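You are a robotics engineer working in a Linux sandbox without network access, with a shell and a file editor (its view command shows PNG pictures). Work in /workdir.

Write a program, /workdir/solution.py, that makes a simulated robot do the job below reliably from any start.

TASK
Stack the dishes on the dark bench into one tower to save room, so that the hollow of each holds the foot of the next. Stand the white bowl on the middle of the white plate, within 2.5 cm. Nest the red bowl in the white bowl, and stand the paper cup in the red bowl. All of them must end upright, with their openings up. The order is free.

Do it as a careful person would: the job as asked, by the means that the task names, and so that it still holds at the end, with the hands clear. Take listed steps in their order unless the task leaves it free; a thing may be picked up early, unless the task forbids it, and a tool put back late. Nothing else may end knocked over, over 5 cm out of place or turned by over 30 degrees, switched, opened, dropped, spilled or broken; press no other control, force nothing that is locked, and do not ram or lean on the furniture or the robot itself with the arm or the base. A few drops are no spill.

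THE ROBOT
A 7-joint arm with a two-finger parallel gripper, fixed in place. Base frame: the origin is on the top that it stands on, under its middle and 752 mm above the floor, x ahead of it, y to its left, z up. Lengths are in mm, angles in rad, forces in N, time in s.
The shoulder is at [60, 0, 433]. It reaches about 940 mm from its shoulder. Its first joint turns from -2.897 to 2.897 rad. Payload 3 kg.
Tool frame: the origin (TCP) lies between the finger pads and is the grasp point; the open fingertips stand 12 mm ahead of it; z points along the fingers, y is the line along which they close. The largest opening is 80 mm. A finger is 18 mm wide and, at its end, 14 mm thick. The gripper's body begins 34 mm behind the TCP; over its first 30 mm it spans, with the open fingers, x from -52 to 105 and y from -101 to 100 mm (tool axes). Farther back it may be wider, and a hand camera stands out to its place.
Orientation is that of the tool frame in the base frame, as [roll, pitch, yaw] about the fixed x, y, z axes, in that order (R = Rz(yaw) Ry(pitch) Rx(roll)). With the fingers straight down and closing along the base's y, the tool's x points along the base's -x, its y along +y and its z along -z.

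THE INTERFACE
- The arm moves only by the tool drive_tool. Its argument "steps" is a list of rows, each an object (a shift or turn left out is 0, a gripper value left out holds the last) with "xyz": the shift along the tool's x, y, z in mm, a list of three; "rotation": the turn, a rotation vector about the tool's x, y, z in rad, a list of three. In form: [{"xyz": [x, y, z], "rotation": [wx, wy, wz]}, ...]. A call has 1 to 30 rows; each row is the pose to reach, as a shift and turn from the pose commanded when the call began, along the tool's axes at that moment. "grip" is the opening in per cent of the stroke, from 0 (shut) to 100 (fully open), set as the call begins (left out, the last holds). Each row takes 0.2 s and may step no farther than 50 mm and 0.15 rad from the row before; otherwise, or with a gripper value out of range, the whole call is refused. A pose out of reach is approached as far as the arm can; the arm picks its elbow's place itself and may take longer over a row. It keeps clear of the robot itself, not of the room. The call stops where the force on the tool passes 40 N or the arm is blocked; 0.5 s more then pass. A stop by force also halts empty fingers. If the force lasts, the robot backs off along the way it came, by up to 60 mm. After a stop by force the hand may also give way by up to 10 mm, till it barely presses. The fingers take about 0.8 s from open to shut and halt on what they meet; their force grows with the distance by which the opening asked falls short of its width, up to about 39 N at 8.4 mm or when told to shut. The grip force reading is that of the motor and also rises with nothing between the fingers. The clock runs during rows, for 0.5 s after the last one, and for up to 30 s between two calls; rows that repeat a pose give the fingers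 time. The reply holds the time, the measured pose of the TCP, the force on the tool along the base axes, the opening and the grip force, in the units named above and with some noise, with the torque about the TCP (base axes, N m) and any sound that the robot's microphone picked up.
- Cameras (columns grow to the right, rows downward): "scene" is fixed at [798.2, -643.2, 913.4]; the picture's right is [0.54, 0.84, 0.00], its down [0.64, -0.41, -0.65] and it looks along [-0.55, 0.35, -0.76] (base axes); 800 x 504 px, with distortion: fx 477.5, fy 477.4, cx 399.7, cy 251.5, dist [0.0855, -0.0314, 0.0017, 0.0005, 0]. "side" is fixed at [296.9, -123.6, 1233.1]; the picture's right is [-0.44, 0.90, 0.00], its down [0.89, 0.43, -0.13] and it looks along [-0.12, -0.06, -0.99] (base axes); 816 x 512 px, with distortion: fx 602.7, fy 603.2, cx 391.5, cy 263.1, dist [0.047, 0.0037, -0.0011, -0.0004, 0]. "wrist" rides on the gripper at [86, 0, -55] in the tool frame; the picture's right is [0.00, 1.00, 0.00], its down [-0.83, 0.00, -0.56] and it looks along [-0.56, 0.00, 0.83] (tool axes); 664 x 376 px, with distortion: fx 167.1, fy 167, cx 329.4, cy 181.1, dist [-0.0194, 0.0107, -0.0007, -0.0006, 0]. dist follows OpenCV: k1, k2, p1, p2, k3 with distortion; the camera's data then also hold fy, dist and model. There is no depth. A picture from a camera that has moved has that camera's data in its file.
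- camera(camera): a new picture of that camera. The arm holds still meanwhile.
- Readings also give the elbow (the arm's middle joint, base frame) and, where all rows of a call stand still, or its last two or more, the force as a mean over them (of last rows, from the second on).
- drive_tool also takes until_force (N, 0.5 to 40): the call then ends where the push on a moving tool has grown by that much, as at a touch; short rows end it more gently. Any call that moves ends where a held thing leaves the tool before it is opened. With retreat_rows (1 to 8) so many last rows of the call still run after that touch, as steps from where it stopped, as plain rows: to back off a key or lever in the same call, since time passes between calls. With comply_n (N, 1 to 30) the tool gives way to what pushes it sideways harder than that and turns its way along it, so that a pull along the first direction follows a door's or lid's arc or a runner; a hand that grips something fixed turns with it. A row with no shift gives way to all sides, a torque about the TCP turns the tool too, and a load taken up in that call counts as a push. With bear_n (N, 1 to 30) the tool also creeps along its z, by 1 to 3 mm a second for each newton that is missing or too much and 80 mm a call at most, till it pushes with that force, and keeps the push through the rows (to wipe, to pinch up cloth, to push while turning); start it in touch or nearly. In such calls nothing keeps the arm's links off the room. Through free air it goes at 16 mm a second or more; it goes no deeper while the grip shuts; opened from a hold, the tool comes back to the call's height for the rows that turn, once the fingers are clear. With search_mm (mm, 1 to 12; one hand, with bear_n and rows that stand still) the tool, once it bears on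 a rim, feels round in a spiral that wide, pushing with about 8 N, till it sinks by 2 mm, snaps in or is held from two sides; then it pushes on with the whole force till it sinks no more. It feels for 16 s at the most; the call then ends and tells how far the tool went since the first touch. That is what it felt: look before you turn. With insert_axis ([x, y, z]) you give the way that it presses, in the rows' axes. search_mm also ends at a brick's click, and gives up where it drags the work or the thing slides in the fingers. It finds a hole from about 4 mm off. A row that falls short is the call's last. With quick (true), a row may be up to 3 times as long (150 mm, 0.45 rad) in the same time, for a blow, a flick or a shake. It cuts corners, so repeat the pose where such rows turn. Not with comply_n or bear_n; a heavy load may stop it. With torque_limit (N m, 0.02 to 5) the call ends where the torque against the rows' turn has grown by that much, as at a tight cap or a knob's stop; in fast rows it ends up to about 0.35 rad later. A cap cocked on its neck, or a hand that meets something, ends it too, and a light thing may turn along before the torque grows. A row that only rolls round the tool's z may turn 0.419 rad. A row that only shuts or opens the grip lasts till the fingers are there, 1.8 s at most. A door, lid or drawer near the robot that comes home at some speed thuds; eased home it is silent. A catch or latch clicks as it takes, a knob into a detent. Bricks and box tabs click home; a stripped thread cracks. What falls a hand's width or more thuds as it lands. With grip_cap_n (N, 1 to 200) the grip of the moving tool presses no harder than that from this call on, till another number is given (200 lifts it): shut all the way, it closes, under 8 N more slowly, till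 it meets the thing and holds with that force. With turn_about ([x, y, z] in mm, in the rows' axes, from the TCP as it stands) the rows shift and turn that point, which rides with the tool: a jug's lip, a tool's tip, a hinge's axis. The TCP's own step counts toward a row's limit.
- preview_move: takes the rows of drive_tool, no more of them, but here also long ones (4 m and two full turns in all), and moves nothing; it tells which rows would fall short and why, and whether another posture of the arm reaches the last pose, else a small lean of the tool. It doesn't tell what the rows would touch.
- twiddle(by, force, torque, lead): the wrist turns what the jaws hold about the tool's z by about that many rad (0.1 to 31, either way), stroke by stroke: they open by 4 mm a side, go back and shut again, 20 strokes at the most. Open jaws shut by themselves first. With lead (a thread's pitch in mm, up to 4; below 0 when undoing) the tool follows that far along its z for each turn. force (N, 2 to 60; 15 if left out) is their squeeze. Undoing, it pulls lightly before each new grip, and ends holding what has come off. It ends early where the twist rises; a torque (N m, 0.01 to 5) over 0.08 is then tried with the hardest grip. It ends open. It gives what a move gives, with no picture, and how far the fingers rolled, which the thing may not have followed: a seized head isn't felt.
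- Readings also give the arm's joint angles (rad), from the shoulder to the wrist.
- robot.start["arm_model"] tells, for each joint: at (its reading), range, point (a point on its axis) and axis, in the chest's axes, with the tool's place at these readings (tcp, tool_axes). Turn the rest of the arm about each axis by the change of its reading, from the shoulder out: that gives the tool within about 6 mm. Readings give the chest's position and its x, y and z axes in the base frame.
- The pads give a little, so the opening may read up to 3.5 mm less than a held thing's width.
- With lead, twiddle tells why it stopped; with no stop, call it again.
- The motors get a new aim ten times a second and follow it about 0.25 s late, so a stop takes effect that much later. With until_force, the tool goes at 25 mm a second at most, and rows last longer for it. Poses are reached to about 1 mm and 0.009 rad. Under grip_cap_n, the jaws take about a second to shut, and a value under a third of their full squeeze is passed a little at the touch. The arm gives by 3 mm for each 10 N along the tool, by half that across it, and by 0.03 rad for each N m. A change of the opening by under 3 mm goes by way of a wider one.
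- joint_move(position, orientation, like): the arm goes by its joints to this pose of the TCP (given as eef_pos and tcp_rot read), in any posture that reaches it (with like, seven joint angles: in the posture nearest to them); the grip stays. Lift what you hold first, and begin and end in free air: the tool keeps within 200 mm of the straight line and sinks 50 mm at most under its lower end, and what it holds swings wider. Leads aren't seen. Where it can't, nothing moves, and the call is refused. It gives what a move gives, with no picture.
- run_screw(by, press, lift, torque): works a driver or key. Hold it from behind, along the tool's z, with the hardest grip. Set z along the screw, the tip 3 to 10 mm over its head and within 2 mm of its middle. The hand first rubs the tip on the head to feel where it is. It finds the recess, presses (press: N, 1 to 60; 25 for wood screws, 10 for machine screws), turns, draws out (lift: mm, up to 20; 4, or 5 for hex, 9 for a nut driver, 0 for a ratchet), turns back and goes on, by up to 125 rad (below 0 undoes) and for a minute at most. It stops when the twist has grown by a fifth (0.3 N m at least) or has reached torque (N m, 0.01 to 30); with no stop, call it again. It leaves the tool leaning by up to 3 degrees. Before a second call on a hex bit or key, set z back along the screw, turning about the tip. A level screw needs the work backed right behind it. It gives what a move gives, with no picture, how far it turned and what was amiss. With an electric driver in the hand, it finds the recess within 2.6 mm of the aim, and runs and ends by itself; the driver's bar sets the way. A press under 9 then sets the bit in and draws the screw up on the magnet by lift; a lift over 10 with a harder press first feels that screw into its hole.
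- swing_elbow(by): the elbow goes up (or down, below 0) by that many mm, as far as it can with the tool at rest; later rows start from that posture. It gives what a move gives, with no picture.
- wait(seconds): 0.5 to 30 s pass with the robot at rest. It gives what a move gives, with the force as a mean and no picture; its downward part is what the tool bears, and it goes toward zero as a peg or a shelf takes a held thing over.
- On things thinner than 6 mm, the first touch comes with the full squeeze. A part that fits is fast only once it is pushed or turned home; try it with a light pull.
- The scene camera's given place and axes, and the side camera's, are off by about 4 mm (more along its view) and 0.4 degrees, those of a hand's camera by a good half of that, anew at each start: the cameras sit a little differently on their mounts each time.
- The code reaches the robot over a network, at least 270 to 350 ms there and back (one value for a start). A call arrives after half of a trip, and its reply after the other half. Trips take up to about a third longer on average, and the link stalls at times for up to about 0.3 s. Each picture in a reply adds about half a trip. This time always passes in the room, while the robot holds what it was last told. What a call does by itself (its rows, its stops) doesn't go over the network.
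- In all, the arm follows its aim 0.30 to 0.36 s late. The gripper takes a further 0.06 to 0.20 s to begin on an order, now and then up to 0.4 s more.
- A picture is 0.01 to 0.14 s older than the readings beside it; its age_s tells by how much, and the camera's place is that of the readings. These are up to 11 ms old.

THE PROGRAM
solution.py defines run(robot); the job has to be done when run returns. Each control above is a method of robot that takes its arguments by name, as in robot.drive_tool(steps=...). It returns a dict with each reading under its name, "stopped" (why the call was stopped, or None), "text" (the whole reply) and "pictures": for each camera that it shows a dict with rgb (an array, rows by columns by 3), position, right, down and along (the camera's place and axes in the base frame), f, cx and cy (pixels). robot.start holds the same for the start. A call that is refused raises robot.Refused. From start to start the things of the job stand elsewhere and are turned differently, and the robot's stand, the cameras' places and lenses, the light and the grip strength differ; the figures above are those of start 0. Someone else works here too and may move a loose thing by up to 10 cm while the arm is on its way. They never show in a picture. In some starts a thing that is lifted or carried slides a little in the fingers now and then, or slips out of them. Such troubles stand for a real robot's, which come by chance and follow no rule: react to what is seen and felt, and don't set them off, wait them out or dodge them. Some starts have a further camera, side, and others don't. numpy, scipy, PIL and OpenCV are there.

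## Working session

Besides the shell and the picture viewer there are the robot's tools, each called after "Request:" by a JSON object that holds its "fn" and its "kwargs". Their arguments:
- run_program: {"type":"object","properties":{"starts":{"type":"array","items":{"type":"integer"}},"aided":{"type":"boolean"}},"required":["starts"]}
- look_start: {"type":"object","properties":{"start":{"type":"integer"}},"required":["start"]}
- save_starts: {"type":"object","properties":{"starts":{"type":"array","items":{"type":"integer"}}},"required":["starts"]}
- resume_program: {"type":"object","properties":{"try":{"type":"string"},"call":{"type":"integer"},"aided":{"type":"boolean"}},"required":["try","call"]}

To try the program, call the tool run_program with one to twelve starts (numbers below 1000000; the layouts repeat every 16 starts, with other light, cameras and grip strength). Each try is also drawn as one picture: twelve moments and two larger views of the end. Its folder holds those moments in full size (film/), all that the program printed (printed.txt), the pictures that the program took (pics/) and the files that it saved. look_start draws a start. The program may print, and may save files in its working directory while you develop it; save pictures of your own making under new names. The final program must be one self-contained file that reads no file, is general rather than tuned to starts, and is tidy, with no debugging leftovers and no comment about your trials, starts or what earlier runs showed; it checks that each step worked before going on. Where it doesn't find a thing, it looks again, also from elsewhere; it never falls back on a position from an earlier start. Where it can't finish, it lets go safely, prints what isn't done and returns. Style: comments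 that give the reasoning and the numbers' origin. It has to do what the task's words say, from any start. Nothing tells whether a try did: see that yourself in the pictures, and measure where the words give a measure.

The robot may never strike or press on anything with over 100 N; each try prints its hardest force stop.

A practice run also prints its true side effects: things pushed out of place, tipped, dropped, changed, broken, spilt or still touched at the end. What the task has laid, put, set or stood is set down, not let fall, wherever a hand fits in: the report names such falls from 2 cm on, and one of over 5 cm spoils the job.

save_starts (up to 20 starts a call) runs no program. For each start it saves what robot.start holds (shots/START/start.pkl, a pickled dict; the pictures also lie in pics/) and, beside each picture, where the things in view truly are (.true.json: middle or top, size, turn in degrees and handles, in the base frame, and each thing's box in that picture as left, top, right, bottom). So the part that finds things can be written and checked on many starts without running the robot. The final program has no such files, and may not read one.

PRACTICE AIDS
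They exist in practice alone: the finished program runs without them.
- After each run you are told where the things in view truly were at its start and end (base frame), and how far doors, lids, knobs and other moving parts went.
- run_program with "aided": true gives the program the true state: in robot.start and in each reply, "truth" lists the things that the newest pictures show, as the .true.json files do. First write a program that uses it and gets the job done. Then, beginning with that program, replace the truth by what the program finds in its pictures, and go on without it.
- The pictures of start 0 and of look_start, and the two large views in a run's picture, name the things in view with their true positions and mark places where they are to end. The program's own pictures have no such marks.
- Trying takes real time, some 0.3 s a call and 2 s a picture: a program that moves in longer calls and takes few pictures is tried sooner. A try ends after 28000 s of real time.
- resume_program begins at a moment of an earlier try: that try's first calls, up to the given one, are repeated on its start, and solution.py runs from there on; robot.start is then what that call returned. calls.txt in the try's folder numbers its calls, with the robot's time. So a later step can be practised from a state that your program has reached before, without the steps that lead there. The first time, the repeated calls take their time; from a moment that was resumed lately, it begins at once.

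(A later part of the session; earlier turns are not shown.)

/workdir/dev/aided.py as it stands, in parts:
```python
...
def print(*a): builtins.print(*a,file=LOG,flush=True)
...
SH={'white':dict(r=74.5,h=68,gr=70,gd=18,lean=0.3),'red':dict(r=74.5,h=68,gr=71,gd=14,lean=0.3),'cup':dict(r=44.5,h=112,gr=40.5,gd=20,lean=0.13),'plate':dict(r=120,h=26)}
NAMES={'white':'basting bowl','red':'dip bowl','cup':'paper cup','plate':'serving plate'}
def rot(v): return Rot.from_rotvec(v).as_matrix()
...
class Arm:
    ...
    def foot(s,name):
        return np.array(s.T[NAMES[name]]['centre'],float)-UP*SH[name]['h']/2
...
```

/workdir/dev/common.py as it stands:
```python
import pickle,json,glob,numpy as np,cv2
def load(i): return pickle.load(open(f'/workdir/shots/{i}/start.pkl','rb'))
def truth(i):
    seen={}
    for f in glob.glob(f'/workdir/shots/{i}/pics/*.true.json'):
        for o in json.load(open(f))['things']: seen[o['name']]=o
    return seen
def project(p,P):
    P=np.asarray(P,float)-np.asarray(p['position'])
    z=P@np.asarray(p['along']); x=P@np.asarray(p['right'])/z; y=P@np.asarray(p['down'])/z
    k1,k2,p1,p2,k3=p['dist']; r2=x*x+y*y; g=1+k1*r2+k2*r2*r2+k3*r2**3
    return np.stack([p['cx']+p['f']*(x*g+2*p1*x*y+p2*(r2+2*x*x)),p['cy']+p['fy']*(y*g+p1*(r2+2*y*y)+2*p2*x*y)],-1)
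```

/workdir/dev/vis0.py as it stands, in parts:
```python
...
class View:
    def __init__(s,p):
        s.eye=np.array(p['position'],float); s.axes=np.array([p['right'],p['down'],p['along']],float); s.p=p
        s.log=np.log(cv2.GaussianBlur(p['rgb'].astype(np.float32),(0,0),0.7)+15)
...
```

View /workdir/dev/s.png

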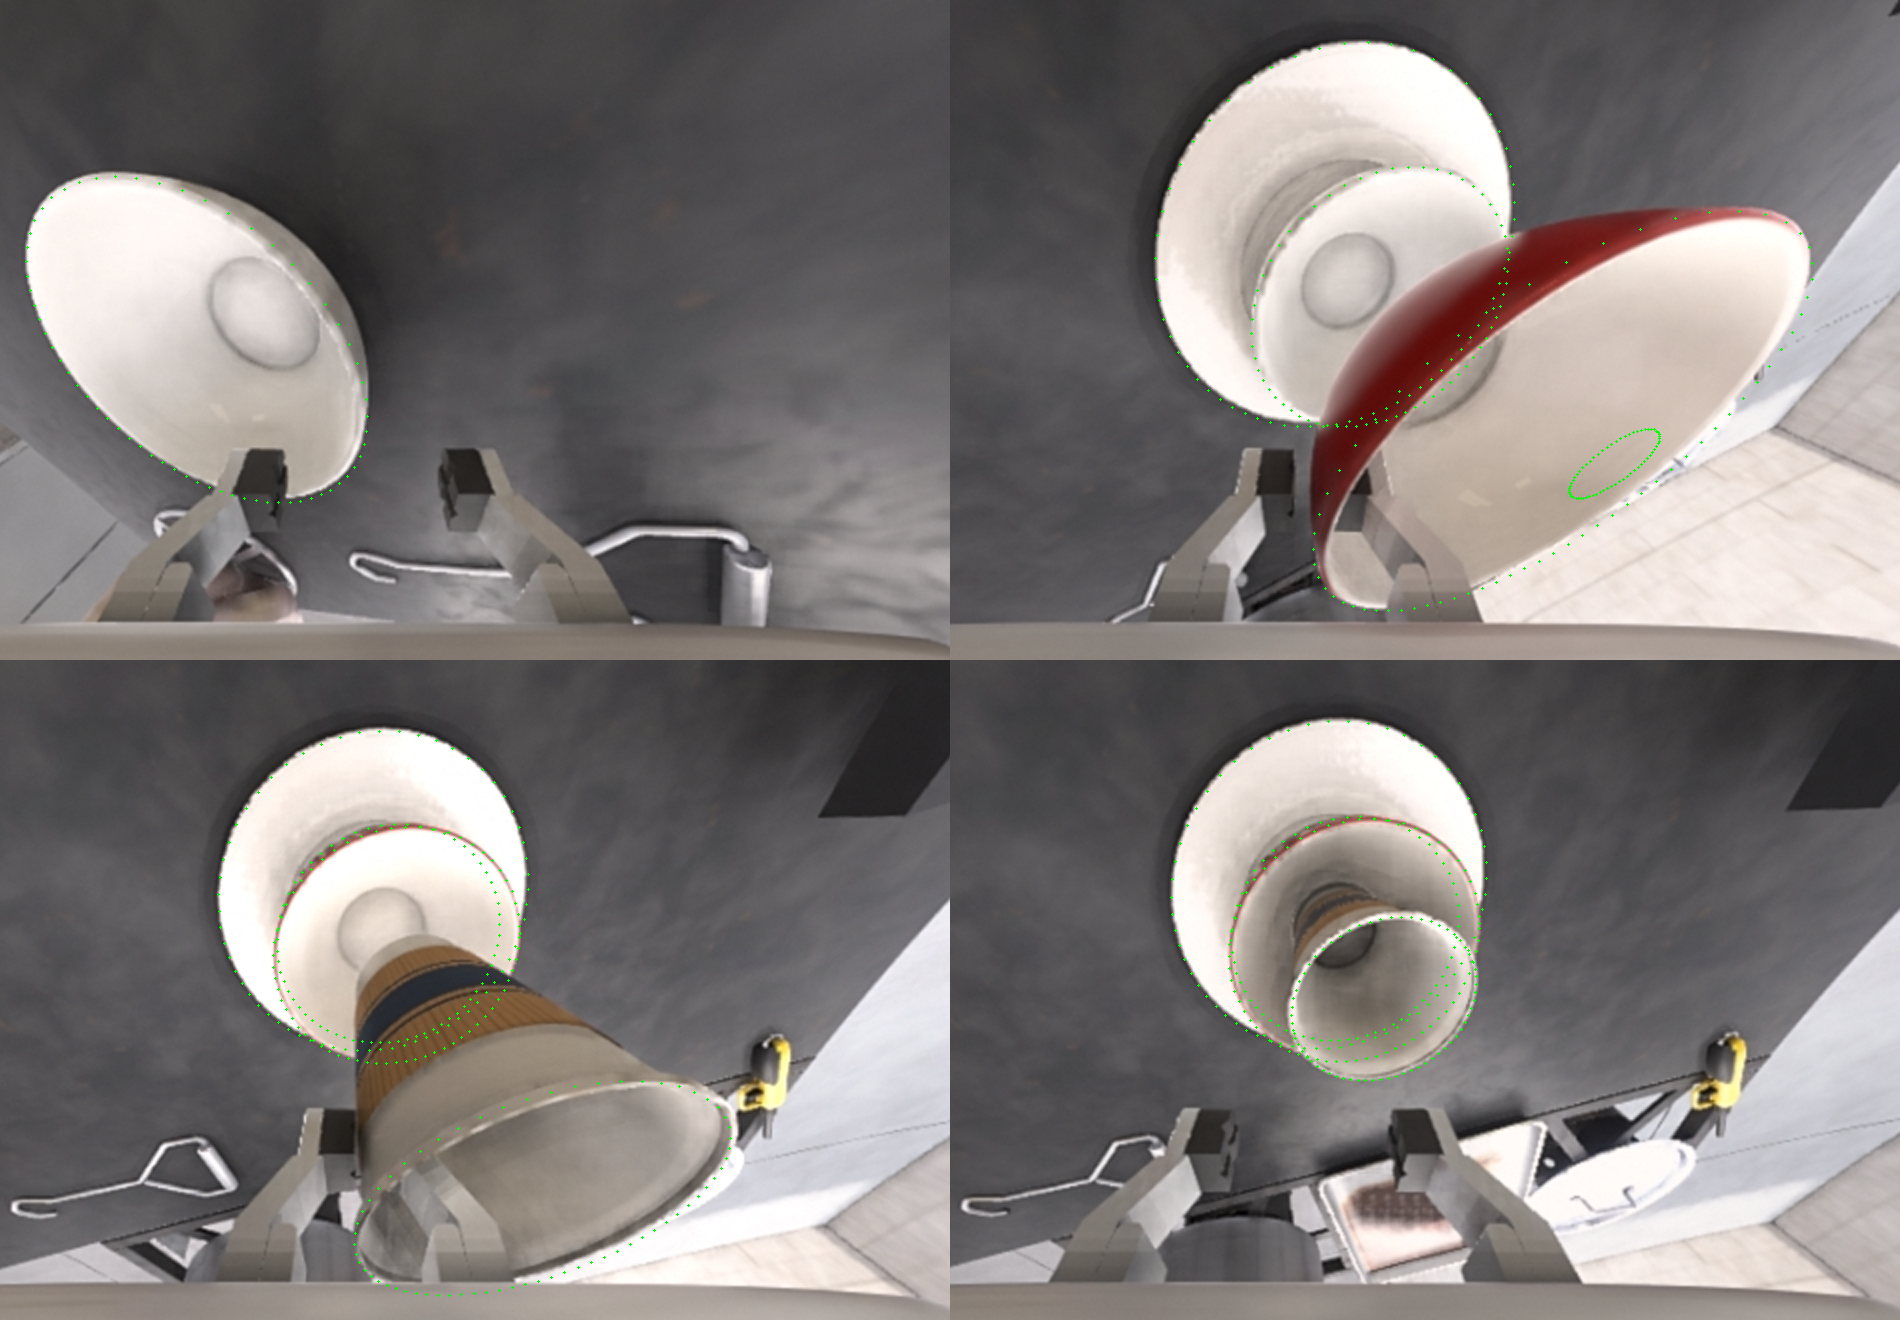

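```bash
cd /workdir; cat > dev/p_head.py <<'E'
"""Stack a white bowl, a red bowl and a paper cup on a plate.

Each dish is a known surface of revolution. Its pose is found by fitting its outline to the
edges in a picture: roughly in the fixed cameras, exactly in the wrist camera. All dishes are
wider than the jaws open, so each is pinched at its rim, one finger inside and one outside.
Lengths are in mm, angles in rad, forces in N, and poses in the base frame.
"""
from dataclasses import dataclass, field, replace

import cv2
import numpy as np
from scipy.spatial.transform import Rotation

UP = np.array([0.0, 0.0, 1.0])


def unit(v):
    return v / (np.linalg.norm(v, axis=-1, keepdims=True) + 1e-9)


def dot(a, b):
    return np.einsum("...i,...i->...", a, b)


def turn(rotvec):
    return Rotation.from_rotvec(rotvec).as_matrix()


def rotvec(matrix):
    return Rotation.from_matrix(matrix).as_rotvec()


def apart(a, b):
    """Distance as seen from above."""
    return np.linalg.norm(a[..., :2] - b[..., :2], axis=-1)


# ---------------------------------------------------------------------------- the dishes

@dataclass(frozen=True)
class Shape:
    wall: tuple          # (radius, height) points of the outer wall, from the foot to the rim
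    lip: float           # half the thickness of the rounded rim
    ring: tuple = None   # (radius, height) of the dark crease round the inner floor
    tinted: tuple = None  # the heights between which the outer wall is red or brown

    @property
    def radius(self):
        return self.wall[-1][0]

    @property
    def height(self):
        return self.wall[-1][1]

    def radius_at(self, height):
        radii, heights = np.transpose(self.wall)
        return np.interp(height, heights, radii, left=-1.0)


PLATE, WHITE, RED, CUP = "plate", "white bowl", "red bowl", "paper cup"
TOWER = (PLATE, WHITE, RED, CUP)
BOWL_WALL = ((32, 0), (33, 5), (44, 12), (56, 24), (65, 38), (71, 53), (75, 68))
SHAPES = {
    PLATE: Shape(((70, 0), (120, 26)), 2.0),
    WHITE: Shape(BOWL_WALL, 2.0, ring=(29, 10)),
    RED: Shape(BOWL_WALL, 2.0, ring=(29, 10), tinted=(0, 68)),
    CUP: Shape(((30, 0), (44, 112)), 1.5, tinted=(20, 90)),
}


@dataclass(frozen=True)
class Dish:
    name: str
    foot: np.ndarray                                     # the middle of its underside
    axis: np.ndarray = field(default_factory=UP.copy)    # from the foot to the opening
    match: float = 0.0                                   # 0..1, how well a picture bore it out

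    @property
    def shape(self):
        return SHAPES[self.name]

    @property
    def middle(self):
        return self.foot + self.axis * self.shape.height / 2

    @property
    def rim(self):
        return self.foot + self.axis * self.shape.height

    @property
    def tilt(self):
        return np.arccos(np.clip(self.axis[2], -1, 1))

    def moved(self, shift, spin=np.eye(3)):
        """The dish turned about its middle, then shifted."""
        axis = spin @ self.axis
        return replace(self, foot=self.middle + shift - axis * self.shape.height / 2, axis=axis)

    def surface(self, heights, inset=0.0):
        """Points round the wall at these heights, and the level outward direction at each."""
        across = unit(np.cross(self.axis, [0.6, 0.8, 0.01]))
        out = turn(np.outer(np.arange(24) * np.pi / 12, self.axis)) @ across
        heights = np.asarray(heights, float)[:, None, None]
        points = self.foot + heights * self.axis + (self.shape.radius_at(heights) - inset) * out
        return points, np.broadcast_to(out, points.shape)

    def hides(self, points, eye, margin=0.0):
        """Which lines of sight cross this dish's wall, made wider and higher by the margin."""
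        shape = self.shape
        ray = unit(eye - points)
        bound = np.hypot(shape.radius, shape.height / 2) + margin
        along = np.maximum(dot(self.middle - points, ray)[..., None] + np.linspace(-bound, bound, 28), 0)
        local = (points - self.foot)[..., None, :] + along[..., None] * ray[..., None, :]
        height = local @ self.axis
        radius = np.sqrt(np.maximum(dot(local, local) - height ** 2, 0))
        inside = radius < shape.radius_at(height) + margin
        below_rim = (height[..., 1:] + height[..., :-1]) / 2 < shape.height + margin
        return ((inside[..., 1:] != inside[..., :-1]) & below_rim).any(-1)

E
cat > dev/p_vis.py <<'E'

# ---------------------------------------------------------------------------- seeing

RIM, NEAR_RIM, WALL, TINTED_WALL, CREASE = range(5)   # the kinds of point on an outline


def outline(shape, feet, axes, eye, count):
    """The lines that a dish shows to an eye, for many poses at once.

    Returns points, their outward normals (square to the line of sight), their kinds, and
    whether the dish itself leaves them in view; all are indexed by pose and point.
    """
    feet, axes = feet[:, None], axes[:, None]
    eye_height = dot(eye - feet, axes)[..., None]
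    toward = eye - feet - eye_height * axes
    eye_radius = np.linalg.norm(toward, axis=-1, keepdims=True) + 1e-6
    toward = toward / eye_radius
    sideways = np.cross(axes, toward)

    def grazing(height):
        # A line of sight touches the wall at the angle round the axis that has this cosine;
        # at smaller angles the outside of the wall faces the eye.
        low, high = np.maximum(height - 4, 0), np.minimum(height + 4, shape.height)
        slope = (shape.radius_at(high) - shape.radius_at(low)) / (high - low)
        return (shape.radius_at(height) + slope * (eye_height - height)) / eye_radius, slope

    def circle(radius, height, number):
        angle = (np.arange(number)[:, None] + 0.5) * 2 * np.pi / number
        out = np.cos(angle) * toward + np.sin(angle) * sideways
        points = feet + height * axes + radius * out
        normals = unit(np.cross(np.cos(angle) * sideways - np.sin(angle) * toward, eye - points))
        return points, normals * np.sign(eye_height - height), (np.cos(angle) > grazing(height)[0])[..., 0]

    points, normals, facing = circle(shape.radius - shape.lip, shape.height - shape.lip, count)
    from_above = eye_height[..., 0] > shape.height
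    near = facing & from_above
    parts = [(points + normals * shape.lip * ~near[..., None], normals,
              np.where(near, NEAR_RIM, RIM), facing | from_above)]
    if shape.height < shape.radius / 2:   # of a flat dish only the rim shows
        return parts[0]

    heights = np.linspace(0.12, 0.9, count // 4)[:, None] * shape.height
    cosine, slope = grazing(heights)
    sine = np.sqrt(np.maximum(1 - cosine ** 2, 0))
    low, high = shape.tinted or (0, 0)
    kinds = np.where((low < heights) & (heights < high), TINTED_WALL, WALL).T.repeat(len(feet), 0)
    for side in (-1, 1):
        out = cosine * toward + side * sine * sideways
        parts.append((feet + heights * axes + shape.radius_at(heights) * out, unit(out - slope * axes),
                      kinds, sine[..., 0] > 0))

    if shape.ring:   # a bowl: its crease shows through the opening, its foot hides under it
        points, normals, facing = circle(*shape.ring, count // 2)
        share = (shape.height - shape.ring[1]) / np.maximum(eye_height - shape.ring[1], 1e-6)
        crossing = points + share * (eye - points) - feet - shape.height * axes
        parts.append((points, normals, np.full(facing.shape, CREASE),
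                      dot(crossing, crossing) < (shape.radius - 4 * shape.lip) ** 2))
    else:
        points, normals, facing = circle(shape.wall[0][0], 0.0, count // 2)
        parts.append((points, -normals * np.where(eye_height > 0, -1, 1), np.full(facing.shape, WALL),
                      facing == (eye_height[..., 0] > 0)))
    return tuple(np.concatenate(part, axis=1) for part in zip(*parts))


class View:
    """One picture with its camera, and what is known to stand in its way."""

    def __init__(self, picture, balls, on_hand):
        self.picture, self.balls, self.on_hand = picture, balls, on_hand
        self.eye = np.asarray(picture["position"], float)
        self.axes = np.array([picture[key] for key in ("right", "down", "along")], float)
        # In logarithms a difference is a contrast, whatever the light; 15 tames the dark grain.
        self.log = np.log(cv2.GaussianBlur(picture["rgb"].astype(np.float32), (0, 0), 0.7) + 15)
        # The robot and the dishes are the brightest things, so they tell what white looks like.
        grey = self.log.mean(-1)
        self.white = np.median(self.log[grey >= np.percentile(grey, 90)], axis=0)

    def project(self, points):
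        """Pixel columns and rows of points, and whether they lie in the picture."""
        camera = self.picture
        x, y, z = np.moveaxis(((points - self.eye) @ self.axes.T).astype(np.float32), -1, 0)
        x, y = x / np.maximum(z, 1), y / np.maximum(z, 1)
        rows, columns = camera["rgb"].shape[:2]
        # Far outside the corners the lens formula folds back into the picture.
        seen = (z > 1) & (x * x + y * y < 0.33 * (rows ** 2 + columns ** 2) / camera["f"] ** 2)
        if self.on_hand:   # the gripper's body fills the picture from 40 degrees down
            seen &= y < 0.84
        x, y = x * seen, y * seen
        k1, k2, p1, p2, k3 = map(float, camera.get("dist", np.zeros(5)))
        r2 = x * x + y * y
        gain = 1 + r2 * (k1 + r2 * (k2 + r2 * k3))
        u = camera["cx"] + camera["f"] * (x * gain + 2 * p1 * x * y + p2 * (r2 + 2 * x * x))
        v = camera["cy"] + camera.get("fy", camera["f"]) * (y * gain + p1 * (r2 + 2 * y * y) + 2 * p2 * x * y)
        seen &= (u > 1) & (u < columns - 2) & (v > 1) & (v < rows - 2)
        return u.astype(np.float32), v.astype(np.float32), seen

    def colours(self, points):
        """Log colours, relative to white, at a table of points, and which are in the picture."""
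        u, v, seen = self.project(points)
        return cv2.remap(self.log, u, v, cv2.INTER_LINEAR) - self.white, seen

    def clear(self, points, others):
        """Which points neither the robot nor another dish hides."""
        centres, radii = self.balls[:, :3] - self.eye, self.balls[:, 3]
        distance = np.linalg.norm(points - self.eye, axis=-1, keepdims=True)
        along = unit(points - self.eye) @ centres.T
        hidden = ((dot(centres, centres) - along ** 2 < radii ** 2) & (0 < along) & (along < distance)).any(-1)
        for other in others:
            hidden |= other.hides(points, self.eye, margin=2.5)
        return ~hidden

    def grain(self, points):
        """The length that one pixel covers at these points, but not under 0.5 mm."""
        return np.maximum((points - self.eye) @ self.axes[2] / self.picture["f"], 0.5)


def redness(colour):
    """Log ratio of red to blue: about 0 for white, over 0.5 for the red glaze and brown sleeve."""
    return colour[..., 0] - colour[..., 2]


def whiteness(colour):
    """1 for a white surface, even in shade; 0 for the dark bench and for strong colours."""
    return np.clip((colour.mean(-1) + 1.25) / 0.4, 0, 1) * np.clip((0.55 - abs(redness(colour))) / 0.2, 0, 1)


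def rough_match(view, name, feet, axes, slack):
    """0..1 for each pose: does the picture show that outline, give or take the slack?"""
    scores = []
    for first in range(0, len(feet), 4000):
        chunk = slice(first, first + 4000)
        points, normals, kinds, shown = outline(SHAPES[name], feet[chunk], axes[chunk], view.eye, 24)
        inner, inner_seen = view.colours(points - slack * normals)
        outer, outer_seen = view.colours(points + slack * normals)
        contrast = np.abs(inner - outer).max(-1)
        step = contrast / (contrast + 0.2) * np.where(inner[..., 0] > outer[..., 0], 1.0, 0.6)
        tint = np.clip((redness(inner) - redness(outer)) / 0.4, 0, 1)
        value = np.where(kinds == TINTED_WALL, np.maximum(tint, 0.4 * step), step * whiteness(inner))
        value = np.where(kinds == CREASE, 0.5 * whiteness(inner) * whiteness(outer), value)
        weight = shown * np.where((kinds == NEAR_RIM) & (name != RED), 0.3, 1.0)
        seen = inner_seen & outer_seen
        # What lies outside the picture counts half against a pose.
        scores.append((value * weight * seen).sum(1) / (weight * (0.5 + 0.5 * seen)).sum(1))
    return np.concatenate(scores)


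def find_edges(view, dish, others, reach):
    """Look along the normal of each visible outline point for the line that belongs to it.

    Returns the points, normals and kinds, how far out each line lies, how plain it is (0..1),
    and the share of the outline that is in view.
    """
    points, normals, kinds, shown = (a[0] for a in outline(dish.shape, dish.foot[None], dish.axis[None], view.eye, 72))
    keep = shown & view.project(points)[2] & view.clear(points, others)
    if keep.sum() < 12:
        return None
    points, normals, kinds = points[keep], normals[keep], kinds[keep]
    grain = view.grain(points)[:, None]
    reach = np.maximum(reach, 2.5 * grain)
    steps = int(np.ceil((reach / grain).max() * 2)) + 5
    offsets = np.arange(-steps, steps + 1) * grain / 2
    colour, seen = view.colours(points[:, None] + offsets[..., None] * normals[:, None])
    grey = colour.mean(-1)
    edge = np.abs(colour[:, 7:-3] - colour[:, 3:-7]).max(-1)
    crease = 3 * (np.minimum(grey[:, 10:], grey[:, :-10]) - grey[:, 5:-5])
    offsets = offsets[:, 5:-5]
    response = np.where(kinds[:, None] == CREASE, crease, edge) * (seen[:, 10:] & seen[:, :-10])
    response = np.maximum(response, 0) * (abs(offsets) <= reach)
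    best = (response * np.exp(-(offsets / reach) ** 2)).argmax(1)[:, None]
    strength = np.take_along_axis(response, best, 1)[:, 0]
    return (points, normals, kinds, np.take_along_axis(offsets, best, 1)[:, 0],
            strength ** 2 / (strength ** 2 + 0.07 ** 2), keep.sum() / shown.sum())


def fit(view, dish, others, free, reach=8.0):
    """Pull a dish's outline onto the picture's edges. Unless free, it only slides level."""
    unknowns = 6 if free else 2
    for reach in reach * np.array([1, 0.7, 0.5, 0.35, 0.25]):
        edges = find_edges(view, dish, others, reach)
        if edges is None:
            return replace(dish, match=0.0)
        points, normals, kinds, offsets, plain, _ = edges
        # Inner lines are soft, so they are trusted less than the outline proper.
        sigma = np.hypot(0.6 * view.grain(points), np.where((kinds == NEAR_RIM) | (kinds == CREASE), 1.5, 0.7))
        # A turn is counted as the shift it causes 50 mm out, so that all unknowns are lengths.
        slopes = np.hstack([normals, np.cross(points - dish.middle, normals) / 50])[:, :unknowns]
        change = np.zeros(6)
        for _ in range(4):
            miss = offsets - slopes @ change[:unknowns]
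            weight = plain / (sigma ** 2 + (miss * sigma / np.maximum(sigma, reach / 4)) ** 2)
            change[:unknowns] = np.linalg.solve(slopes.T * weight @ slopes + 0.1 * np.eye(unknowns),
                                                slopes.T * weight @ offsets)
        dish = dish.moved(change[:3], turn(change[3:] / 50))
    return replace(dish, match=outline_match(view, dish, others) * colour_match(view, dish, others))


def outline_match(view, dish, others):
    """The share of the visible outline that lies on an edge."""
    edges = find_edges(view, dish, others, 6.0)
    if edges is None:
        return 0.0
    points, _, kinds, offsets, plain, in_view = edges
    soft = (kinds == NEAR_RIM) | (kinds == CREASE)
    tolerance = np.hypot(view.grain(points), np.where(soft, 2.5, 1.5))
    on_edge = plain * np.exp(-(offsets / tolerance) ** 4)
    return np.average(on_edge, weights=np.where(soft, 0.4, 1.0)) * min(1.0, in_view / 0.4)


def colour_match(view, dish, others):
    """1 if the dish is white inside and tinted outside just where it should be."""
    shape = dish.shape
    inner, _ = dish.surface(np.linspace(0.5, 0.9, 4) * shape.height, inset=6.0)
    colour, seen = view.colours(inner)
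    seen &= view.clear(inner, others) & ~dish.hides(inner, view.eye)
    match, neutral = 1.0, 0.0
    if seen.sum() >= 8:
        match, neutral = min(1.0, 0.1 + whiteness(colour[seen]).mean() / 0.8), np.median(redness(colour[seen]))
    outer, _ = dish.surface(np.linspace(0.2, 0.98, 14) * shape.height, inset=-0.5)
    colour, seen = view.colours(outer)
    seen &= view.clear(outer, others) & ~dish.hides(outer + 2 * unit(view.eye - outer), view.eye)
    tint = np.percentile(redness(colour[seen]), 70) - neutral if seen.sum() >= 8 else np.nan
    DEBUG.update(white=match, tint=tint, n=seen.sum())
    return match
DEBUG={}
E
cat > dev/data.py <<'E'
import glob,pickle,numpy as np,sys
sys.path.insert(0,'/workdir/dev')
TN={'white bowl':'basting bowl','red bowl':'dip bowl','paper cup':'paper cup','plate':'serving plate'}
def entries(pat='runs/00[457]_*'):
    for d in sorted(glob.glob('/workdir/'+pat)):
        if d.endswith('005_start0'): continue
        for e in pickle.load(open(d+'/log.pkl','rb')):
            e['run']=d.split('/')[-1]; yield e
def finger_balls(p,R,w):
    b=[[0,s*(w/2+dy),z,r] for s in(-1,1) for dy,z,r in((6,4,12),(9,-8,13),(17,-20,14),(24,-32,16))]
    b=np.array(b,float); b[:,:3]=p+b[:,:3]@R.T; return b
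E
cat > dev/t_prof.py <<'E'
from data import *
exec(open('/workdir/dev/p_head.py').read()+open('/workdir/dev/p_vis.py').read())
from collections import defaultdict
res=defaultdict(list); err=defaultdict(list)
for e in entries():
    if e['cam']!='wrist': continue
    who,stage=(e['tag'].split()+[''])[:2]
    if stage not in('hover','pre','over','placed'): continue
    D={n:Dish(n,np.array(e['truth'][t]['centre'])-UP*SHAPES[n].height/2) for n,t in TN.items()}
    name={'white':WHITE,'red':RED,'cup':CUP}[who]
    v=View(e['pic'],finger_balls(e['p'],e['R'],e['width']),True)
    for n in [name]+([PLATE] if stage in('over','placed') else []):
        others=[d for k,d in D.items() if k!=n]
        d=fit(v,D[n],others,n!=PLATE,5)
        err[n,stage].append(np.r_[d.middle-D[n].middle,np.degrees(d.tilt),d.match])
        if e['truth'][TN[n]]['tilt']>2: continue
        E=find_edges(v,d,others,4)
        if E is None: continue
        P,N,K,O,W,_=E; h=(P-d.foot)@d.axis
        for k,o,w,hh in zip(K,O,W,h):
            if w>0.6: res[n,k,int(hh//8*8) if k in(WALL,TINTED_WALL) else 0].append(o)
for k in sorted(res): print(k[0],int(k[1]),k[2],len(res[k]),'%.1f %.1f'%(np.median(res[k]),np.std(res[k])),end=' | ')
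print()
for k in sorted(err): a=np.array(err[k]); print(k,len(a),a.mean(0).round(2),a.std(0).round(2),a[:,4].min().round(2))
E
cd dev; time python3 t_prof.py
```

```text
paper cup 0 0 3924 0.0 0.7 | paper cup 1 0 1997 0.0 1.2 | paper cup 2 -8 508 0.0 1.1 | paper cup 2 0 439 0.0 1.0 | paper cup 2 8 179 0.5 0.8 | paper cup 2 16 177 0.5 1.1 | paper cup 2 88 329 0.0 0.8 | paper cup 2 96 170 0.4 0.8 | paper cup 3 16 178 0.4 1.2 | paper cup 3 24 180 0.0 1.2 | paper cup 3 32 359 0.0 0.9 | paper cup 3 40 180 -0.6 0.9 | paper cup 3 48 360 -0.4 0.9 | paper cup 3 56 180 0.0 0.9 | paper cup 3 64 359 -0.4 0.9 | paper cup 3 72 173 -0.5 0.8 | paper cup 3 80 332 -0.7 0.7 | plate 0 0 5581 0.0 0.7 | red bowl 0 0 4541 0.0 0.6 | red bowl 1 0 1476 0.0 1.1 | red bowl 3 16 18 -0.4 0.5 | red bowl 3 24 88 0.3 0.6 | red bowl 3 32 229 0.7 1.1 | red bowl 3 40 349 0.6 1.9 | red bowl 3 48 528 0.0 1.5 | red bowl 3 56 350 0.0 1.0 | red bowl 4 0 2280 1.5 1.1 | white bowl 0 0 4493 0.0 0.7 | white bowl 1 0 1334 1.1 2.3 | white bowl 2 8 2 0.7 0.7 | white bowl 2 16 12 -0.5 0.3 | white bowl 2 24 64 0.0 0.4 | white bowl 2 32 167 0.4 0.4 | white bowl 2 40 283 0.5 0.5 | white bowl 2 48 483 0.4 0.5 | white bowl 2 56 340 0.0 0.7 | white bowl 4 0 2317 1.7 0.9 | 
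('paper cup', 'hover') 23 [-1.18 -0.61  5.13  0.44  0.91] [3.89 2.74 2.79 0.58 0.08] 0.65
('paper cup', 'over') 23 [0.28 0.31 1.1  1.21 0.75] [1.74 2.26 1.94 0.95 0.06] 0.59
('paper cup', 'placed') 22 [-0.01 -0.14  3.63  1.35  0.76] [2.09 1.89 2.02 1.42 0.07] 0.59
('paper cup', 'pre') 24 [-0.71 -0.39  2.84  0.62  0.84] [3.56 2.41 2.54 1.15 0.11] 0.57
('plate', 'over') 68 [-0.06  0.12  0.    0.    0.85] [2.66 2.45 0.   0.   0.23] 0.0
('plate', 'placed') 65 [-0.15 -0.    0.    0.    0.92] [2.77 2.49 0.   0.   0.14] 0.0
('red bowl', 'hover') 24 [0.38 0.55 0.89 0.82 0.79] [2.29 3.41 2.53 0.41 0.05] 0.65
('red bowl', 'over') 23 [-0.14  0.74  1.19  1.4   0.79] [1.81 3.32 2.26 0.74 0.05] 0.71
('red bowl', 'placed') 21 [-0.18  0.07  0.63  0.86  0.8 ] [2.27 2.13 2.18 0.32 0.04] 0.71
('red bowl', 'pre') 27 [0.44 0.81 1.11 0.72 0.74] [2.04 3.25 2.28 0.41 0.06] 0.62
('white bowl', 'hover') 22 [-0.76 -0.26  1.56  1.59  0.88] [2.96 2.48 2.05 0.45 0.01] 0.85
('white bowl', 'over') 22 [-0.48  0.13  1.31  1.71  0.75] [2.59 2.33 2.05 1.02 0.05] 0.65
('white bowl', 'placed') 22 [-0.39 -0.17  1.59  1.5   0.71] [2.49 2.54 2.17 0.84 0.05] 0.6
('white bowl', 'pre') 27 [-0.44 -0.2   1.06  1.11  0.85] [2.55 2.32 2.25 0.41 0.04] 0.7
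real	0m22.660s
user	0m20.503s
sys	0m0.894s
```

```bash
cd /workdir/dev; sed -i 's/ring=(29, 10)/ring=(31, 11)/g; s/Shape(((30, 0), (44, 112)), 1.5/Shape(((30.5, 0), (43.5, 109), (45, 112)), 1.5/; s/(56, 24), (65, 38), (71, 53), (75, 68)/(56, 24), (65.5, 38), (71.5, 53), (75, 68)/' p_head.py
sed -i 's/^for k in sorted(res)/for k in [k for k in sorted(res) if k[1] in(0,1,4)]/; s/        if e\[.truth.\]\[TN/        if d.match<0.5: print(e["run"],e["tag"],n,d.match)\n&/' t_prof.py; python3 t_prof.py
cat >> p_vis.py <<'E'


def search(view, name, feet, axes, others, free, slack=6.0, tries=5):
    """Fit the most promising of many guessed poses; returns the results, best first."""
    axes = np.broadcast_to(axes, feet.shape)
    rims = feet + axes * SHAPES[name].height
    in_picture = view.project(rims)[2]
    feet, axes, rims = feet[in_picture], axes[in_picture], rims[in_picture]
    if not len(feet):
        return []
    scores = rough_match(view, name, feet, axes, slack)
    found = []
    while len(found) < tries and scores.max() > 0.1:
        best = scores.argmax()
        found.append(fit(view, Dish(name, feet[best], axes[best]), others, free, 1.5 * slack))
        DEBUG.setdefault('all',[]).append((found[-1],scores[best],dict(DEBUG)))
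        alike = np.linalg.norm(feet - feet[best], axis=1) + np.linalg.norm(rims - rims[best], axis=1) < 5 * slack
        scores[alike] = 0
    return sorted(found, key=lambda dish: -dish.match)


def level_grid(centre, span, step):
    """Points at the centre's height, within the span of it."""
    ticks = np.arange(-span, span + 1, step)
    grid = np.stack(np.meshgrid(ticks, ticks, [0.0]), -1).reshape(-1, 3)
    return centre + grid[np.linalg.norm(grid, axis=1) <= span]
E
cat > p_kin.py <<'E'


# ---------------------------------------------------------------------------- the arm

class Kinematics:
    """The arm model that the robot supplies, for many postures at once."""

    def __init__(self, start):
        model, chest = start["arm_model"], np.array(start["chest position"])
        self.at, self.range = np.array(model["at"]), np.array(model["range"])
        self.points, self.axes = model["point"] + chest, unit(np.array(model["axis"]))
        self.tcp, self.tool = model["tcp"] + chest, turn(rotvec(np.transpose(model["tool_axes"])))
        self.range[3, 0] = 0.47   # at this angle the elbow is straight

    def forward(self, joints):
        """The tool's place and axes, and each joint's point and axis."""
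        spin, shift = np.tile(np.eye(3), (len(joints), 1, 1)), np.zeros((len(joints), 3))
        points, axes = [], []
        for j in range(7):
            points.append(spin @ self.points[j] + shift)
            axes.append(spin @ self.axes[j])
            step = turn(axes[-1] * (joints[:, [j]] - self.at[j]))
            spin, shift = step @ spin, dot(step, (shift - points[-1])[:, None]) + points[-1]
        return spin @ self.tcp + shift, spin @ self.tool, np.stack(points, 1), np.stack(axes, 1)

    def balls(self, joints, place, axes, opening, from_hand):
        """Rows of (x, y, z, radius) that roughly fill the robot, to tell what it hides."""
        hand = [(0, side * (opening / 2 + y), z, radius) for side in (-1, 1)
                for y, z, radius in ((6, 4, 12), (9, -8, 13), (17, -20, 14), (24, -32, 16))]
        if not from_hand:
            hand += [(0, y, -65, 40) for y in (-70, -25, 25, 70)] + [(85, 0, -55, 25)]
        balls = np.array(hand, float)
        balls[:, :3] = place + balls[:, :3] @ axes.T
        if from_hand:
            return balls
        points = self.forward(joints[None])[2][0]
        chain = [points[0] * [1, 1, 0.3], points[0], points[2], points[3], points[4], points[6] - 107 * axes[:, 2], points[6]]
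        links = np.vstack([np.linspace(a, b, 8) for a, b in zip(chain, chain[1:])])
        return np.vstack([balls, np.column_stack([links, np.full(len(links), 58.0)])])
E
cat > t_glob.py <<'E'
from data import *
import common,os,time
exec(open('/workdir/dev/p_head.py').read()+open('/workdir/dev/p_vis.py').read()+open('/workdir/dev/p_kin.py').read())
def one(i):
    s=common.load(i);t=common.truth(i);K=Kinematics(s);out=[]
    R=Rotation.from_euler('xyz',s['tcp_rot']).as_matrix()
    for cam in('scene','side'):
        v=View(s['pictures'][cam],K.balls(np.array(s['joint angles']),np.array(s['eef_pos']),R,80,False),False)
        G=level_grid(np.array([60.,0,0]),1020,8); G=G[G[:,0]>-250]
        for n in TOWER:
            DEBUG.clear(); search(v,n,G,UP,[],False)
            for d,sc,dbg in DEBUG.get('all',[]):
                who=[k for k in TOWER if apart(np.array(t[TN[k]]['centre']),d.foot)<25]
                out.append((i,cam,n,who[0] if who else None,d.foot,d.match,sc,dbg.get('white'),dbg.get('tint'),dbg.get('n'),d.foot[:2]-t[TN[n]]['centre'][:2]))
    return out
if __name__=='__main__':
    from multiprocessing import Pool
    ids=sorted(int(x) for x in os.listdir('/workdir/shots'))
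    cv2.setNumThreads(1)
    with Pool(2) as p: out=sum(p.map(one,ids),[])
    pickle.dump(out,open('glob.pkl','wb'))
E
export OMP_NUM_THREADS=1 OPENBLAS_NUM_THREADS=1; time python3 t_glob.py
cat > a_glob.py <<'E'
import pickle,numpy as np
out=pickle.load(open('glob.pkl','rb')); ids=sorted({o[0] for o in out})
for cam in('scene','side'):
  for n in('plate','white bowl','red bowl','paper cup'):
    T=[max([o for o in out if o[:4]==(i,cam,n,n)],key=lambda o:o[5],default=None) for i in ids]
    m=np.array([o[5] if o else 0 for o in T]); ok=[o for o in T if o]
    F=sorted([o for o in out if o[1:3]==(cam,n) and o[3]!=n and not('bowl' in n and o[3] and 'bowl' in o[3])],key=lambda o:-o[5])
    print(cam,n,'low true',[(ids[k],float(m[k].round(2))) for k in m.argsort()[:6]],'med %.2f'%np.median(m),'\n    false',[(o[0],o[3],float(o[5].round(2))) for o in F[:5]],'err',np.abs([o[-1] for o in ok if o[5]>.5]).max().round(),'tint',np.nanpercentile([o[8] for o in ok if o[5]>.5],[0,10,50,90,100]).round(2))
E
python3 a_glob.py
```

```text
004_start6 red over plate 0.0
004_start6 red over plate 0.0
004_start6 cup over plate 0.0
004_start6 cup placed plate 0.0
005_start4 cup over plate 0.0
paper cup 0 0 4522 0.0 0.6 | paper cup 1 0 1403 -0.4 1.0 | plate 0 0 5576 0.0 0.7 | red bowl 0 0 4445 0.0 0.7 | red bowl 1 0 1569 -0.4 0.9 | red bowl 4 0 2301 0.0 0.8 | white bowl 0 0 4373 0.0 0.7 | white bowl 1 0 1464 0.8 2.2 | white bowl 4 0 2312 0.0 0.8 | 
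('paper cup', 'hover') 23 [-0.88 -0.45  3.24  0.38  0.93] [3.51 2.38 2.3  0.17 0.05] 0.83
('paper cup', 'over') 23 [0.18 0.41 0.53 1.13 0.78] [2.13 2.36 1.96 0.65 0.06] 0.62
('paper cup', 'placed') 22 [-0.01 -0.2   1.79  1.23  0.79] [1.92 1.81 1.98 1.3  0.05] 0.7
('paper cup', 'pre') 24 [-0.53 -0.33  1.63  0.67  0.88] [3.24 2.09 2.42 1.1  0.09] 0.69
('plate', 'over') 68 [-0.06  0.12  0.    0.    0.85] [2.66 2.45 0.   0.   0.23] 0.0
('plate', 'placed') 65 [-0.15 -0.    0.    0.    0.92] [2.77 2.49 0.   0.   0.14] 0.0
('red bowl', 'hover') 24 [0.44 0.66 1.27 0.62 0.84] [2.13 3.64 2.51 0.33 0.06] 0.66
('red bowl', 'over') 23 [-0.08  0.87  1.32  1.5   0.83] [1.94 3.43 2.29 0.71 0.04] 0.76
('red bowl', 'placed') 21 [-0.29 -0.04  1.05  0.92  0.82] [2.2  2.33 2.26 0.47 0.02] 0.77
('red bowl', 'pre') 27 [0.68 0.88 1.19 0.68 0.8 ] [2.04 3.32 2.26 0.3  0.06] 0.68
('white bowl', 'hover') 22 [-0.8  -0.22  1.85  0.84  0.91] [3.1  2.53 2.06 0.31 0.02] 0.86
('white bowl', 'over') 22 [-0.51  0.14  1.42  1.73  0.76] [2.48 2.36 2.12 1.06 0.06] 0.61
('white bowl', 'placed') 22 [-0.69  0.03  2.32  0.8   0.76] [2.95 2.77 2.12 0.39 0.04] 0.64
('white bowl', 'pre') 27 [-0.41 -0.17  1.17  0.68  0.9 ] [2.63 2.3  2.15 0.29 0.04] 0.78
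scene plate low true [(22, 0.85), (13, 0.91), (4, 0.96), (15, 0.96), (24, 0.96), (30, 0.97)] med 0.99 
    false [(1, None, 0.64), (26, None, 0.61), (21, None, 0.58), (8, None, 0.57), (31, None, 0.56)] err 18.0 tint [0.   0.   0.01 0.01 0.05]
scene white bowl low true [(28, 0.0), (13, 0.67), (30, 0.8), (27, 0.82), (23, 0.82), (15, 0.82)] med 0.89 
    false [(28, None, 0.58), (15, None, 0.56), (24, None, 0.54), (7, None, 0.54), (7, None, 0.53)] err 22.0 tint [-0.    0.    0.01  0.02  0.03]
scene red bowl low true [(13, 0.77), (31, 0.82), (29, 0.86), (5, 0.87), (30, 0.87), (22, 0.88)] med 0.93 
    false [(12, None, 0.61), (28, None, 0.57), (7, None, 0.52), (31, None, 0.51), (27, None, 0.48)] err 17.0 tint [0.04 0.05 0.07 0.62 0.8 ]
scene paper cup low true [(22, 0.81), (3, 0.84), (13, 0.86), (20, 0.86), (1000, 0.86), (24, 0.86)] med 0.90 
    false [(123456, None, 0.66), (22, None, 0.66), (25, None, 0.65), (22, None, 0.63), (2, None, 0.61)] err 22.0 tint [0.04 0.06 0.08 0.11 0.22]
side plate low true [(21, 0.47), (28, 0.53), (18, 0.64), (29, 0.78), (0, 0.86), (10, 0.87)] med 0.99 
    false [(6, None, 0.64), (20, None, 0.61), (12, None, 0.6), (22, None, 0.59), (31, None, 0.55)] err 9.0 tint [0.   0.   0.01 0.01 0.02]
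side white bowl low true [(23, 0.24), (18, 0.62), (10, 0.68), (17, 0.73), (1, 0.76), (7, 0.78)] med 0.94 
    false [(4, None, 0.73), (28, None, 0.73), (11, None, 0.66), (20, None, 0.66), (29, None, 0.64)] err 8.0 tint [0.   0.   0.01 0.03 0.03]
side red bowl low true [(15, 0.0), (22, 0.69), (3, 0.76), (9, 0.82), (25, 0.83), (13, 0.86)] med 0.95 
    false [(4, None, 0.73), (28, None, 0.73), (11, None, 0.66), (20, None, 0.66), (29, None, 0.64)] err 9.0 tint [0.02 0.04 0.05 0.08 0.26]
side paper cup low true [(3, 0.0), (15, 0.0), (31, 0.0), (13, 0.63), (20, 0.7), (12, 0.81)] med 0.88 
    false [(0, None, 0.78), (1, None, 0.7), (3, None, 0.7), (19, None, 0.67), (5003, None, 0.62)] err 8.0 tint [-0.02 -0.01  0.06  0.1   0.15]
real	2m27.828s
user	4m23.247s
sys	0m4.197s
```

```bash
cd /workdir/dev; python3 - <<'E'
s=open('p_vis.py').read()
a=s.index("    outer, _ = dish.surface(np.linspace(0.2"); b=s.index("DEBUG={}")
s=s[:a]+'''    tint=np.nan; nn=0
    if dish.name==CUP:
        outer, out = dish.surface(np.linspace(*shape.tinted, 12)[1:-1])
        colour, seen = view.colours(outer)
        seen &= view.clear(outer, others) & (dot(unit(out-0.12*dish.axis), unit(view.eye - outer)) > 0.12)
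        nn=seen.sum()
        if nn>=8: tint = np.percentile(redness(colour[seen]), 80) - neutral
    points, normals, kinds, shown = (a[0] for a in outline(shape, dish.foot[None], dish.axis[None], view.eye, 48))
    keep = shown & view.project(points)[2] & view.clear(points, others)
    rim=keep&(kinds<=NEAR_RIM)
    if dish.name!=CUP and rim.sum()>8:
        colour,seen=view.colours(points[rim,None]+(np.linspace(-2,2,9)*np.maximum(1,view.grain(points[rim]))[:,None])[...,None]*normals[rim,None])
        lin=np.exp(colour)
        r=(lin[...,0]-lin[...,1]).max(1)
        tint=np.percentile(r,75)-np.median((lin[:,0,0]-lin[:,0,1]))*0
        DEBUG['t2']=np.percentile((colour[...,0]-colour[...,1]).max(1),75)
    sil=keep&(kinds!=NEAR_RIM)&(kinds!=CREASE)
    dark=(view.colours((points[sil]+8*normals[sil])[None])[0].mean(-1)<-0.85).mean() if sil.any() else 0
    DEBUG.update(white=match, tint=tint, n=dark)
    return match
'''+s[b:]
open('p_vis.py','w').write(s)
E
cat > t_col.py <<'E'
from data import *
import common,os
exec(open('/workdir/dev/p_head.py').read()+open('/workdir/dev/p_vis.py').read()+open('/workdir/dev/p_kin.py').read())
from collections import defaultdict
out=pickle.load(open('glob.pkl','rb')); res=defaultdict(list); cache={}
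for o in out:
    i,cam,n,who,foot,m=o[:6]
    if m<0.5 or (who and who!=n and 'bowl' in who and 'bowl' in n): continue
    if (i,cam) not in cache:
        s=common.load(i);K=Kinematics(s);R=Rotation.from_euler('xyz',s['tcp_rot']).as_matrix()
        cache={(i,cam):View(s['pictures'][cam],K.balls(np.array(s['joint angles']),np.array(s['eef_pos']),R,80,False),False)}
    DEBUG.clear(); colour_match(cache[i,cam],Dish(n,foot),[])
    res[cam,n,who==n].append((DEBUG['tint'],DEBUG.get('t2',0),DEBUG['n'],DEBUG['white']))
for e in entries():
    if e['cam']!='wrist': continue
    who,stage=(e['tag'].split()+[''])[:2]
    if stage not in('hover','over','placed') or e['run']=='004_start6': continue
    D={n:Dish(n,np.array(e['truth'][t]['centre'])-UP*SHAPES[n].height/2) for n,t in TN.items()}
    name={'white':WHITE,'red':RED,'cup':CUP}[who]
    v=View(e['pic'],finger_balls(e['p'],e['R'],e['width']),True)
    others=[d for k,d in D.items() if k!=name]; DEBUG.clear(); d=fit(v,D[name],others,True,5)
    res['wrist '+stage,name,True].append((DEBUG['tint'],DEBUG.get('t2',0),DEBUG['n'],DEBUG['white']))
for k in sorted(res):
    a=np.array(res[k]); print(k,len(a),*[f'{nm} {np.nanpercentile(a[:,j],[0,10,50,90,100]).round(2)}'.replace('  ',' ') for j,nm in enumerate(['tint','t2','dark'])],'w %.2f'%a[:,3].min(),'nan',np.isnan(a[:,0]).sum())
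E
python3 t_col.py 2>&1 | grep -v plate.*True
```

```text
('scene', 'paper cup', False) 17 tint [-0.  0.01 0.12 0.54 0.78] t2 [0. 0. 0. 0. 0.] dark [0.29 0.29 0.42 0.67 0.79] w 1.00 nan 4
('scene', 'paper cup', True) 66 tint [0.24 0.26 0.38 0.47 0.51] t2 [0. 0. 0. 0. 0.] dark [0.17 0.51 1.  1.  1. ] w 1.00 nan 0
('scene', 'plate', False) 12 tint [-0.  0.  0.01 0.06 0.1 ] t2 [-0.01 0.  0.01 0.1  0.21] dark [0.25 0.3 0.67 0.81 0.82] w 1.00 nan 0
('scene', 'red bowl', False) 4 tint [0.02 0.02 0.02 0.02 0.02] t2 [0.  0.01 0.03 0.03 0.03] dark [0.56 0.57 0.61 0.67 0.68] w 1.00 nan 1
('scene', 'red bowl', True) 73 tint [0.12 0.13 0.23 0.42 0.47] t2 [0.24 0.27 0.45 0.97 1.13] dark [0.5 0.56 0.94 1.  1. ] w 1.00 nan 0
('scene', 'white bowl', False) 9 tint [-0.  0.01 0.02 0.12 0.13] t2 [-0.  -0.  0.02 0.19 0.23] dark [0.19 0.19 0.56 0.79 0.79] w 1.00 nan 1
('scene', 'white bowl', True) 72 tint [0.  0.01 0.01 0.04 0.05] t2 [0.  0.01 0.02 0.05 0.07] dark [0.58 1.  1.  1.  1. ] w 1.00 nan 0
('side', 'paper cup', False) 41 tint [0.  0.  0.02 0.05 0.08] t2 [0. 0. 0. 0. 0.] dark [0.23 0.45 0.58 0.78 0.96] w 1.00 nan 32
('side', 'paper cup', True) 35 tint [0.13 0.15 0.28 0.39 0.4 ] t2 [0. 0. 0. 0. 0.] dark [0.67 0.84 1.  1.  1. ] w 1.00 nan 13
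('side', 'plate', False) 10 tint [-0.01 0.  0.03 0.05 0.06] t2 [-0.01 0.  0.04 0.1  0.1 ] dark [0.37 0.42 0.58 0.67 0.74] w 0.99 nan 0
('side', 'red bowl', False) 25 tint [0.  0.  0.01 0.02 0.02] t2 [0.  0.01 0.01 0.03 0.04] dark [0.15 0.5 0.57 0.83 0.92] w 1.00 nan 0
('side', 'red bowl', True) 56 tint [0.06 0.09 0.13 0.21 0.22] t2 [0.16 0.23 0.3 0.44 0.6 ] dark [0.55 0.65 0.84 1.  1. ] w 1.00 nan 0
('side', 'white bowl', False) 22 tint [-0.  0.  0.01 0.01 0.02] t2 [-0.01 0.01 0.01 0.02 0.04] dark [0.15 0.5 0.61 0.84 0.92] w 1.00 nan 0
('side', 'white bowl', True) 40 tint [-0.  0.  0.01 0.02 0.02] t2 [-0.  0.01 0.02 0.03 0.04] dark [0.79 0.96 1.  1.  1. ] w 1.00 nan 0
('wrist hover', 'paper cup', True) 22 tint [0.23 0.27 0.3 0.34 0.37] t2 [0. 0. 0. 0. 0.] dark [0.56 0.58 0.98 1.  1. ] w 1.00 nan 0
('wrist hover', 'red bowl', True) 21 tint [0.18 0.18 0.24 0.3 0.32] t2 [0.32 0.32 0.44 0.52 0.57] dark [0.24 0.3 0.52 1.  1. ] w 1.00 nan 0
('wrist hover', 'white bowl', True) 21 tint [-0.  0.01 0.01 0.02 0.03] t2 [-0.  0.01 0.02 0.04 0.05] dark [0.38 0.54 0.79 1.  1. ] w 1.00 nan 0
('wrist over', 'paper cup', True) 22 tint [0.32 0.45 0.5 0.53 0.53] t2 [0. 0. 0. 0. 0.] dark [0.08 0.09 0.32 0.46 0.61] w 1.00 nan 0
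('wrist over', 'red bowl', True) 21 tint [0.22 0.26 0.33 0.38 0.43] t2 [0.56 0.6 0.65 0.74 0.76] dark [0.1 0.12 0.26 0.45 0.51] w 1.00 nan 0
('wrist over', 'white bowl', True) 21 tint [0.  0.01 0.01 0.02 0.04] t2 [0.01 0.01 0.03 0.05 0.06] dark [0.17 0.26 0.33 0.51 0.53] w 1.00 nan 0
('wrist placed', 'paper cup', True) 21 tint [0.22 0.23 0.28 0.33 0.35] t2 [0. 0. 0. 0. 0.] dark [0.  0.2 0.42 0.7 0.84] w 1.00 nan 1
('wrist placed', 'red bowl', True) 21 tint [0.15 0.17 0.21 0.23 0.26] t2 [0.22 0.25 0.32 0.38 0.41] dark [0.19 0.31 0.52 0.65 0.67] w 1.00 nan 0
('wrist placed', 'white bowl', True) 21 tint [-0.  0.01 0.01 0.02 0.02] t2 [-0.  0.01 0.02 0.03 0.04] dark [0.06 0.15 0.48 0.59 0.59] w 1.00 nan 0
```

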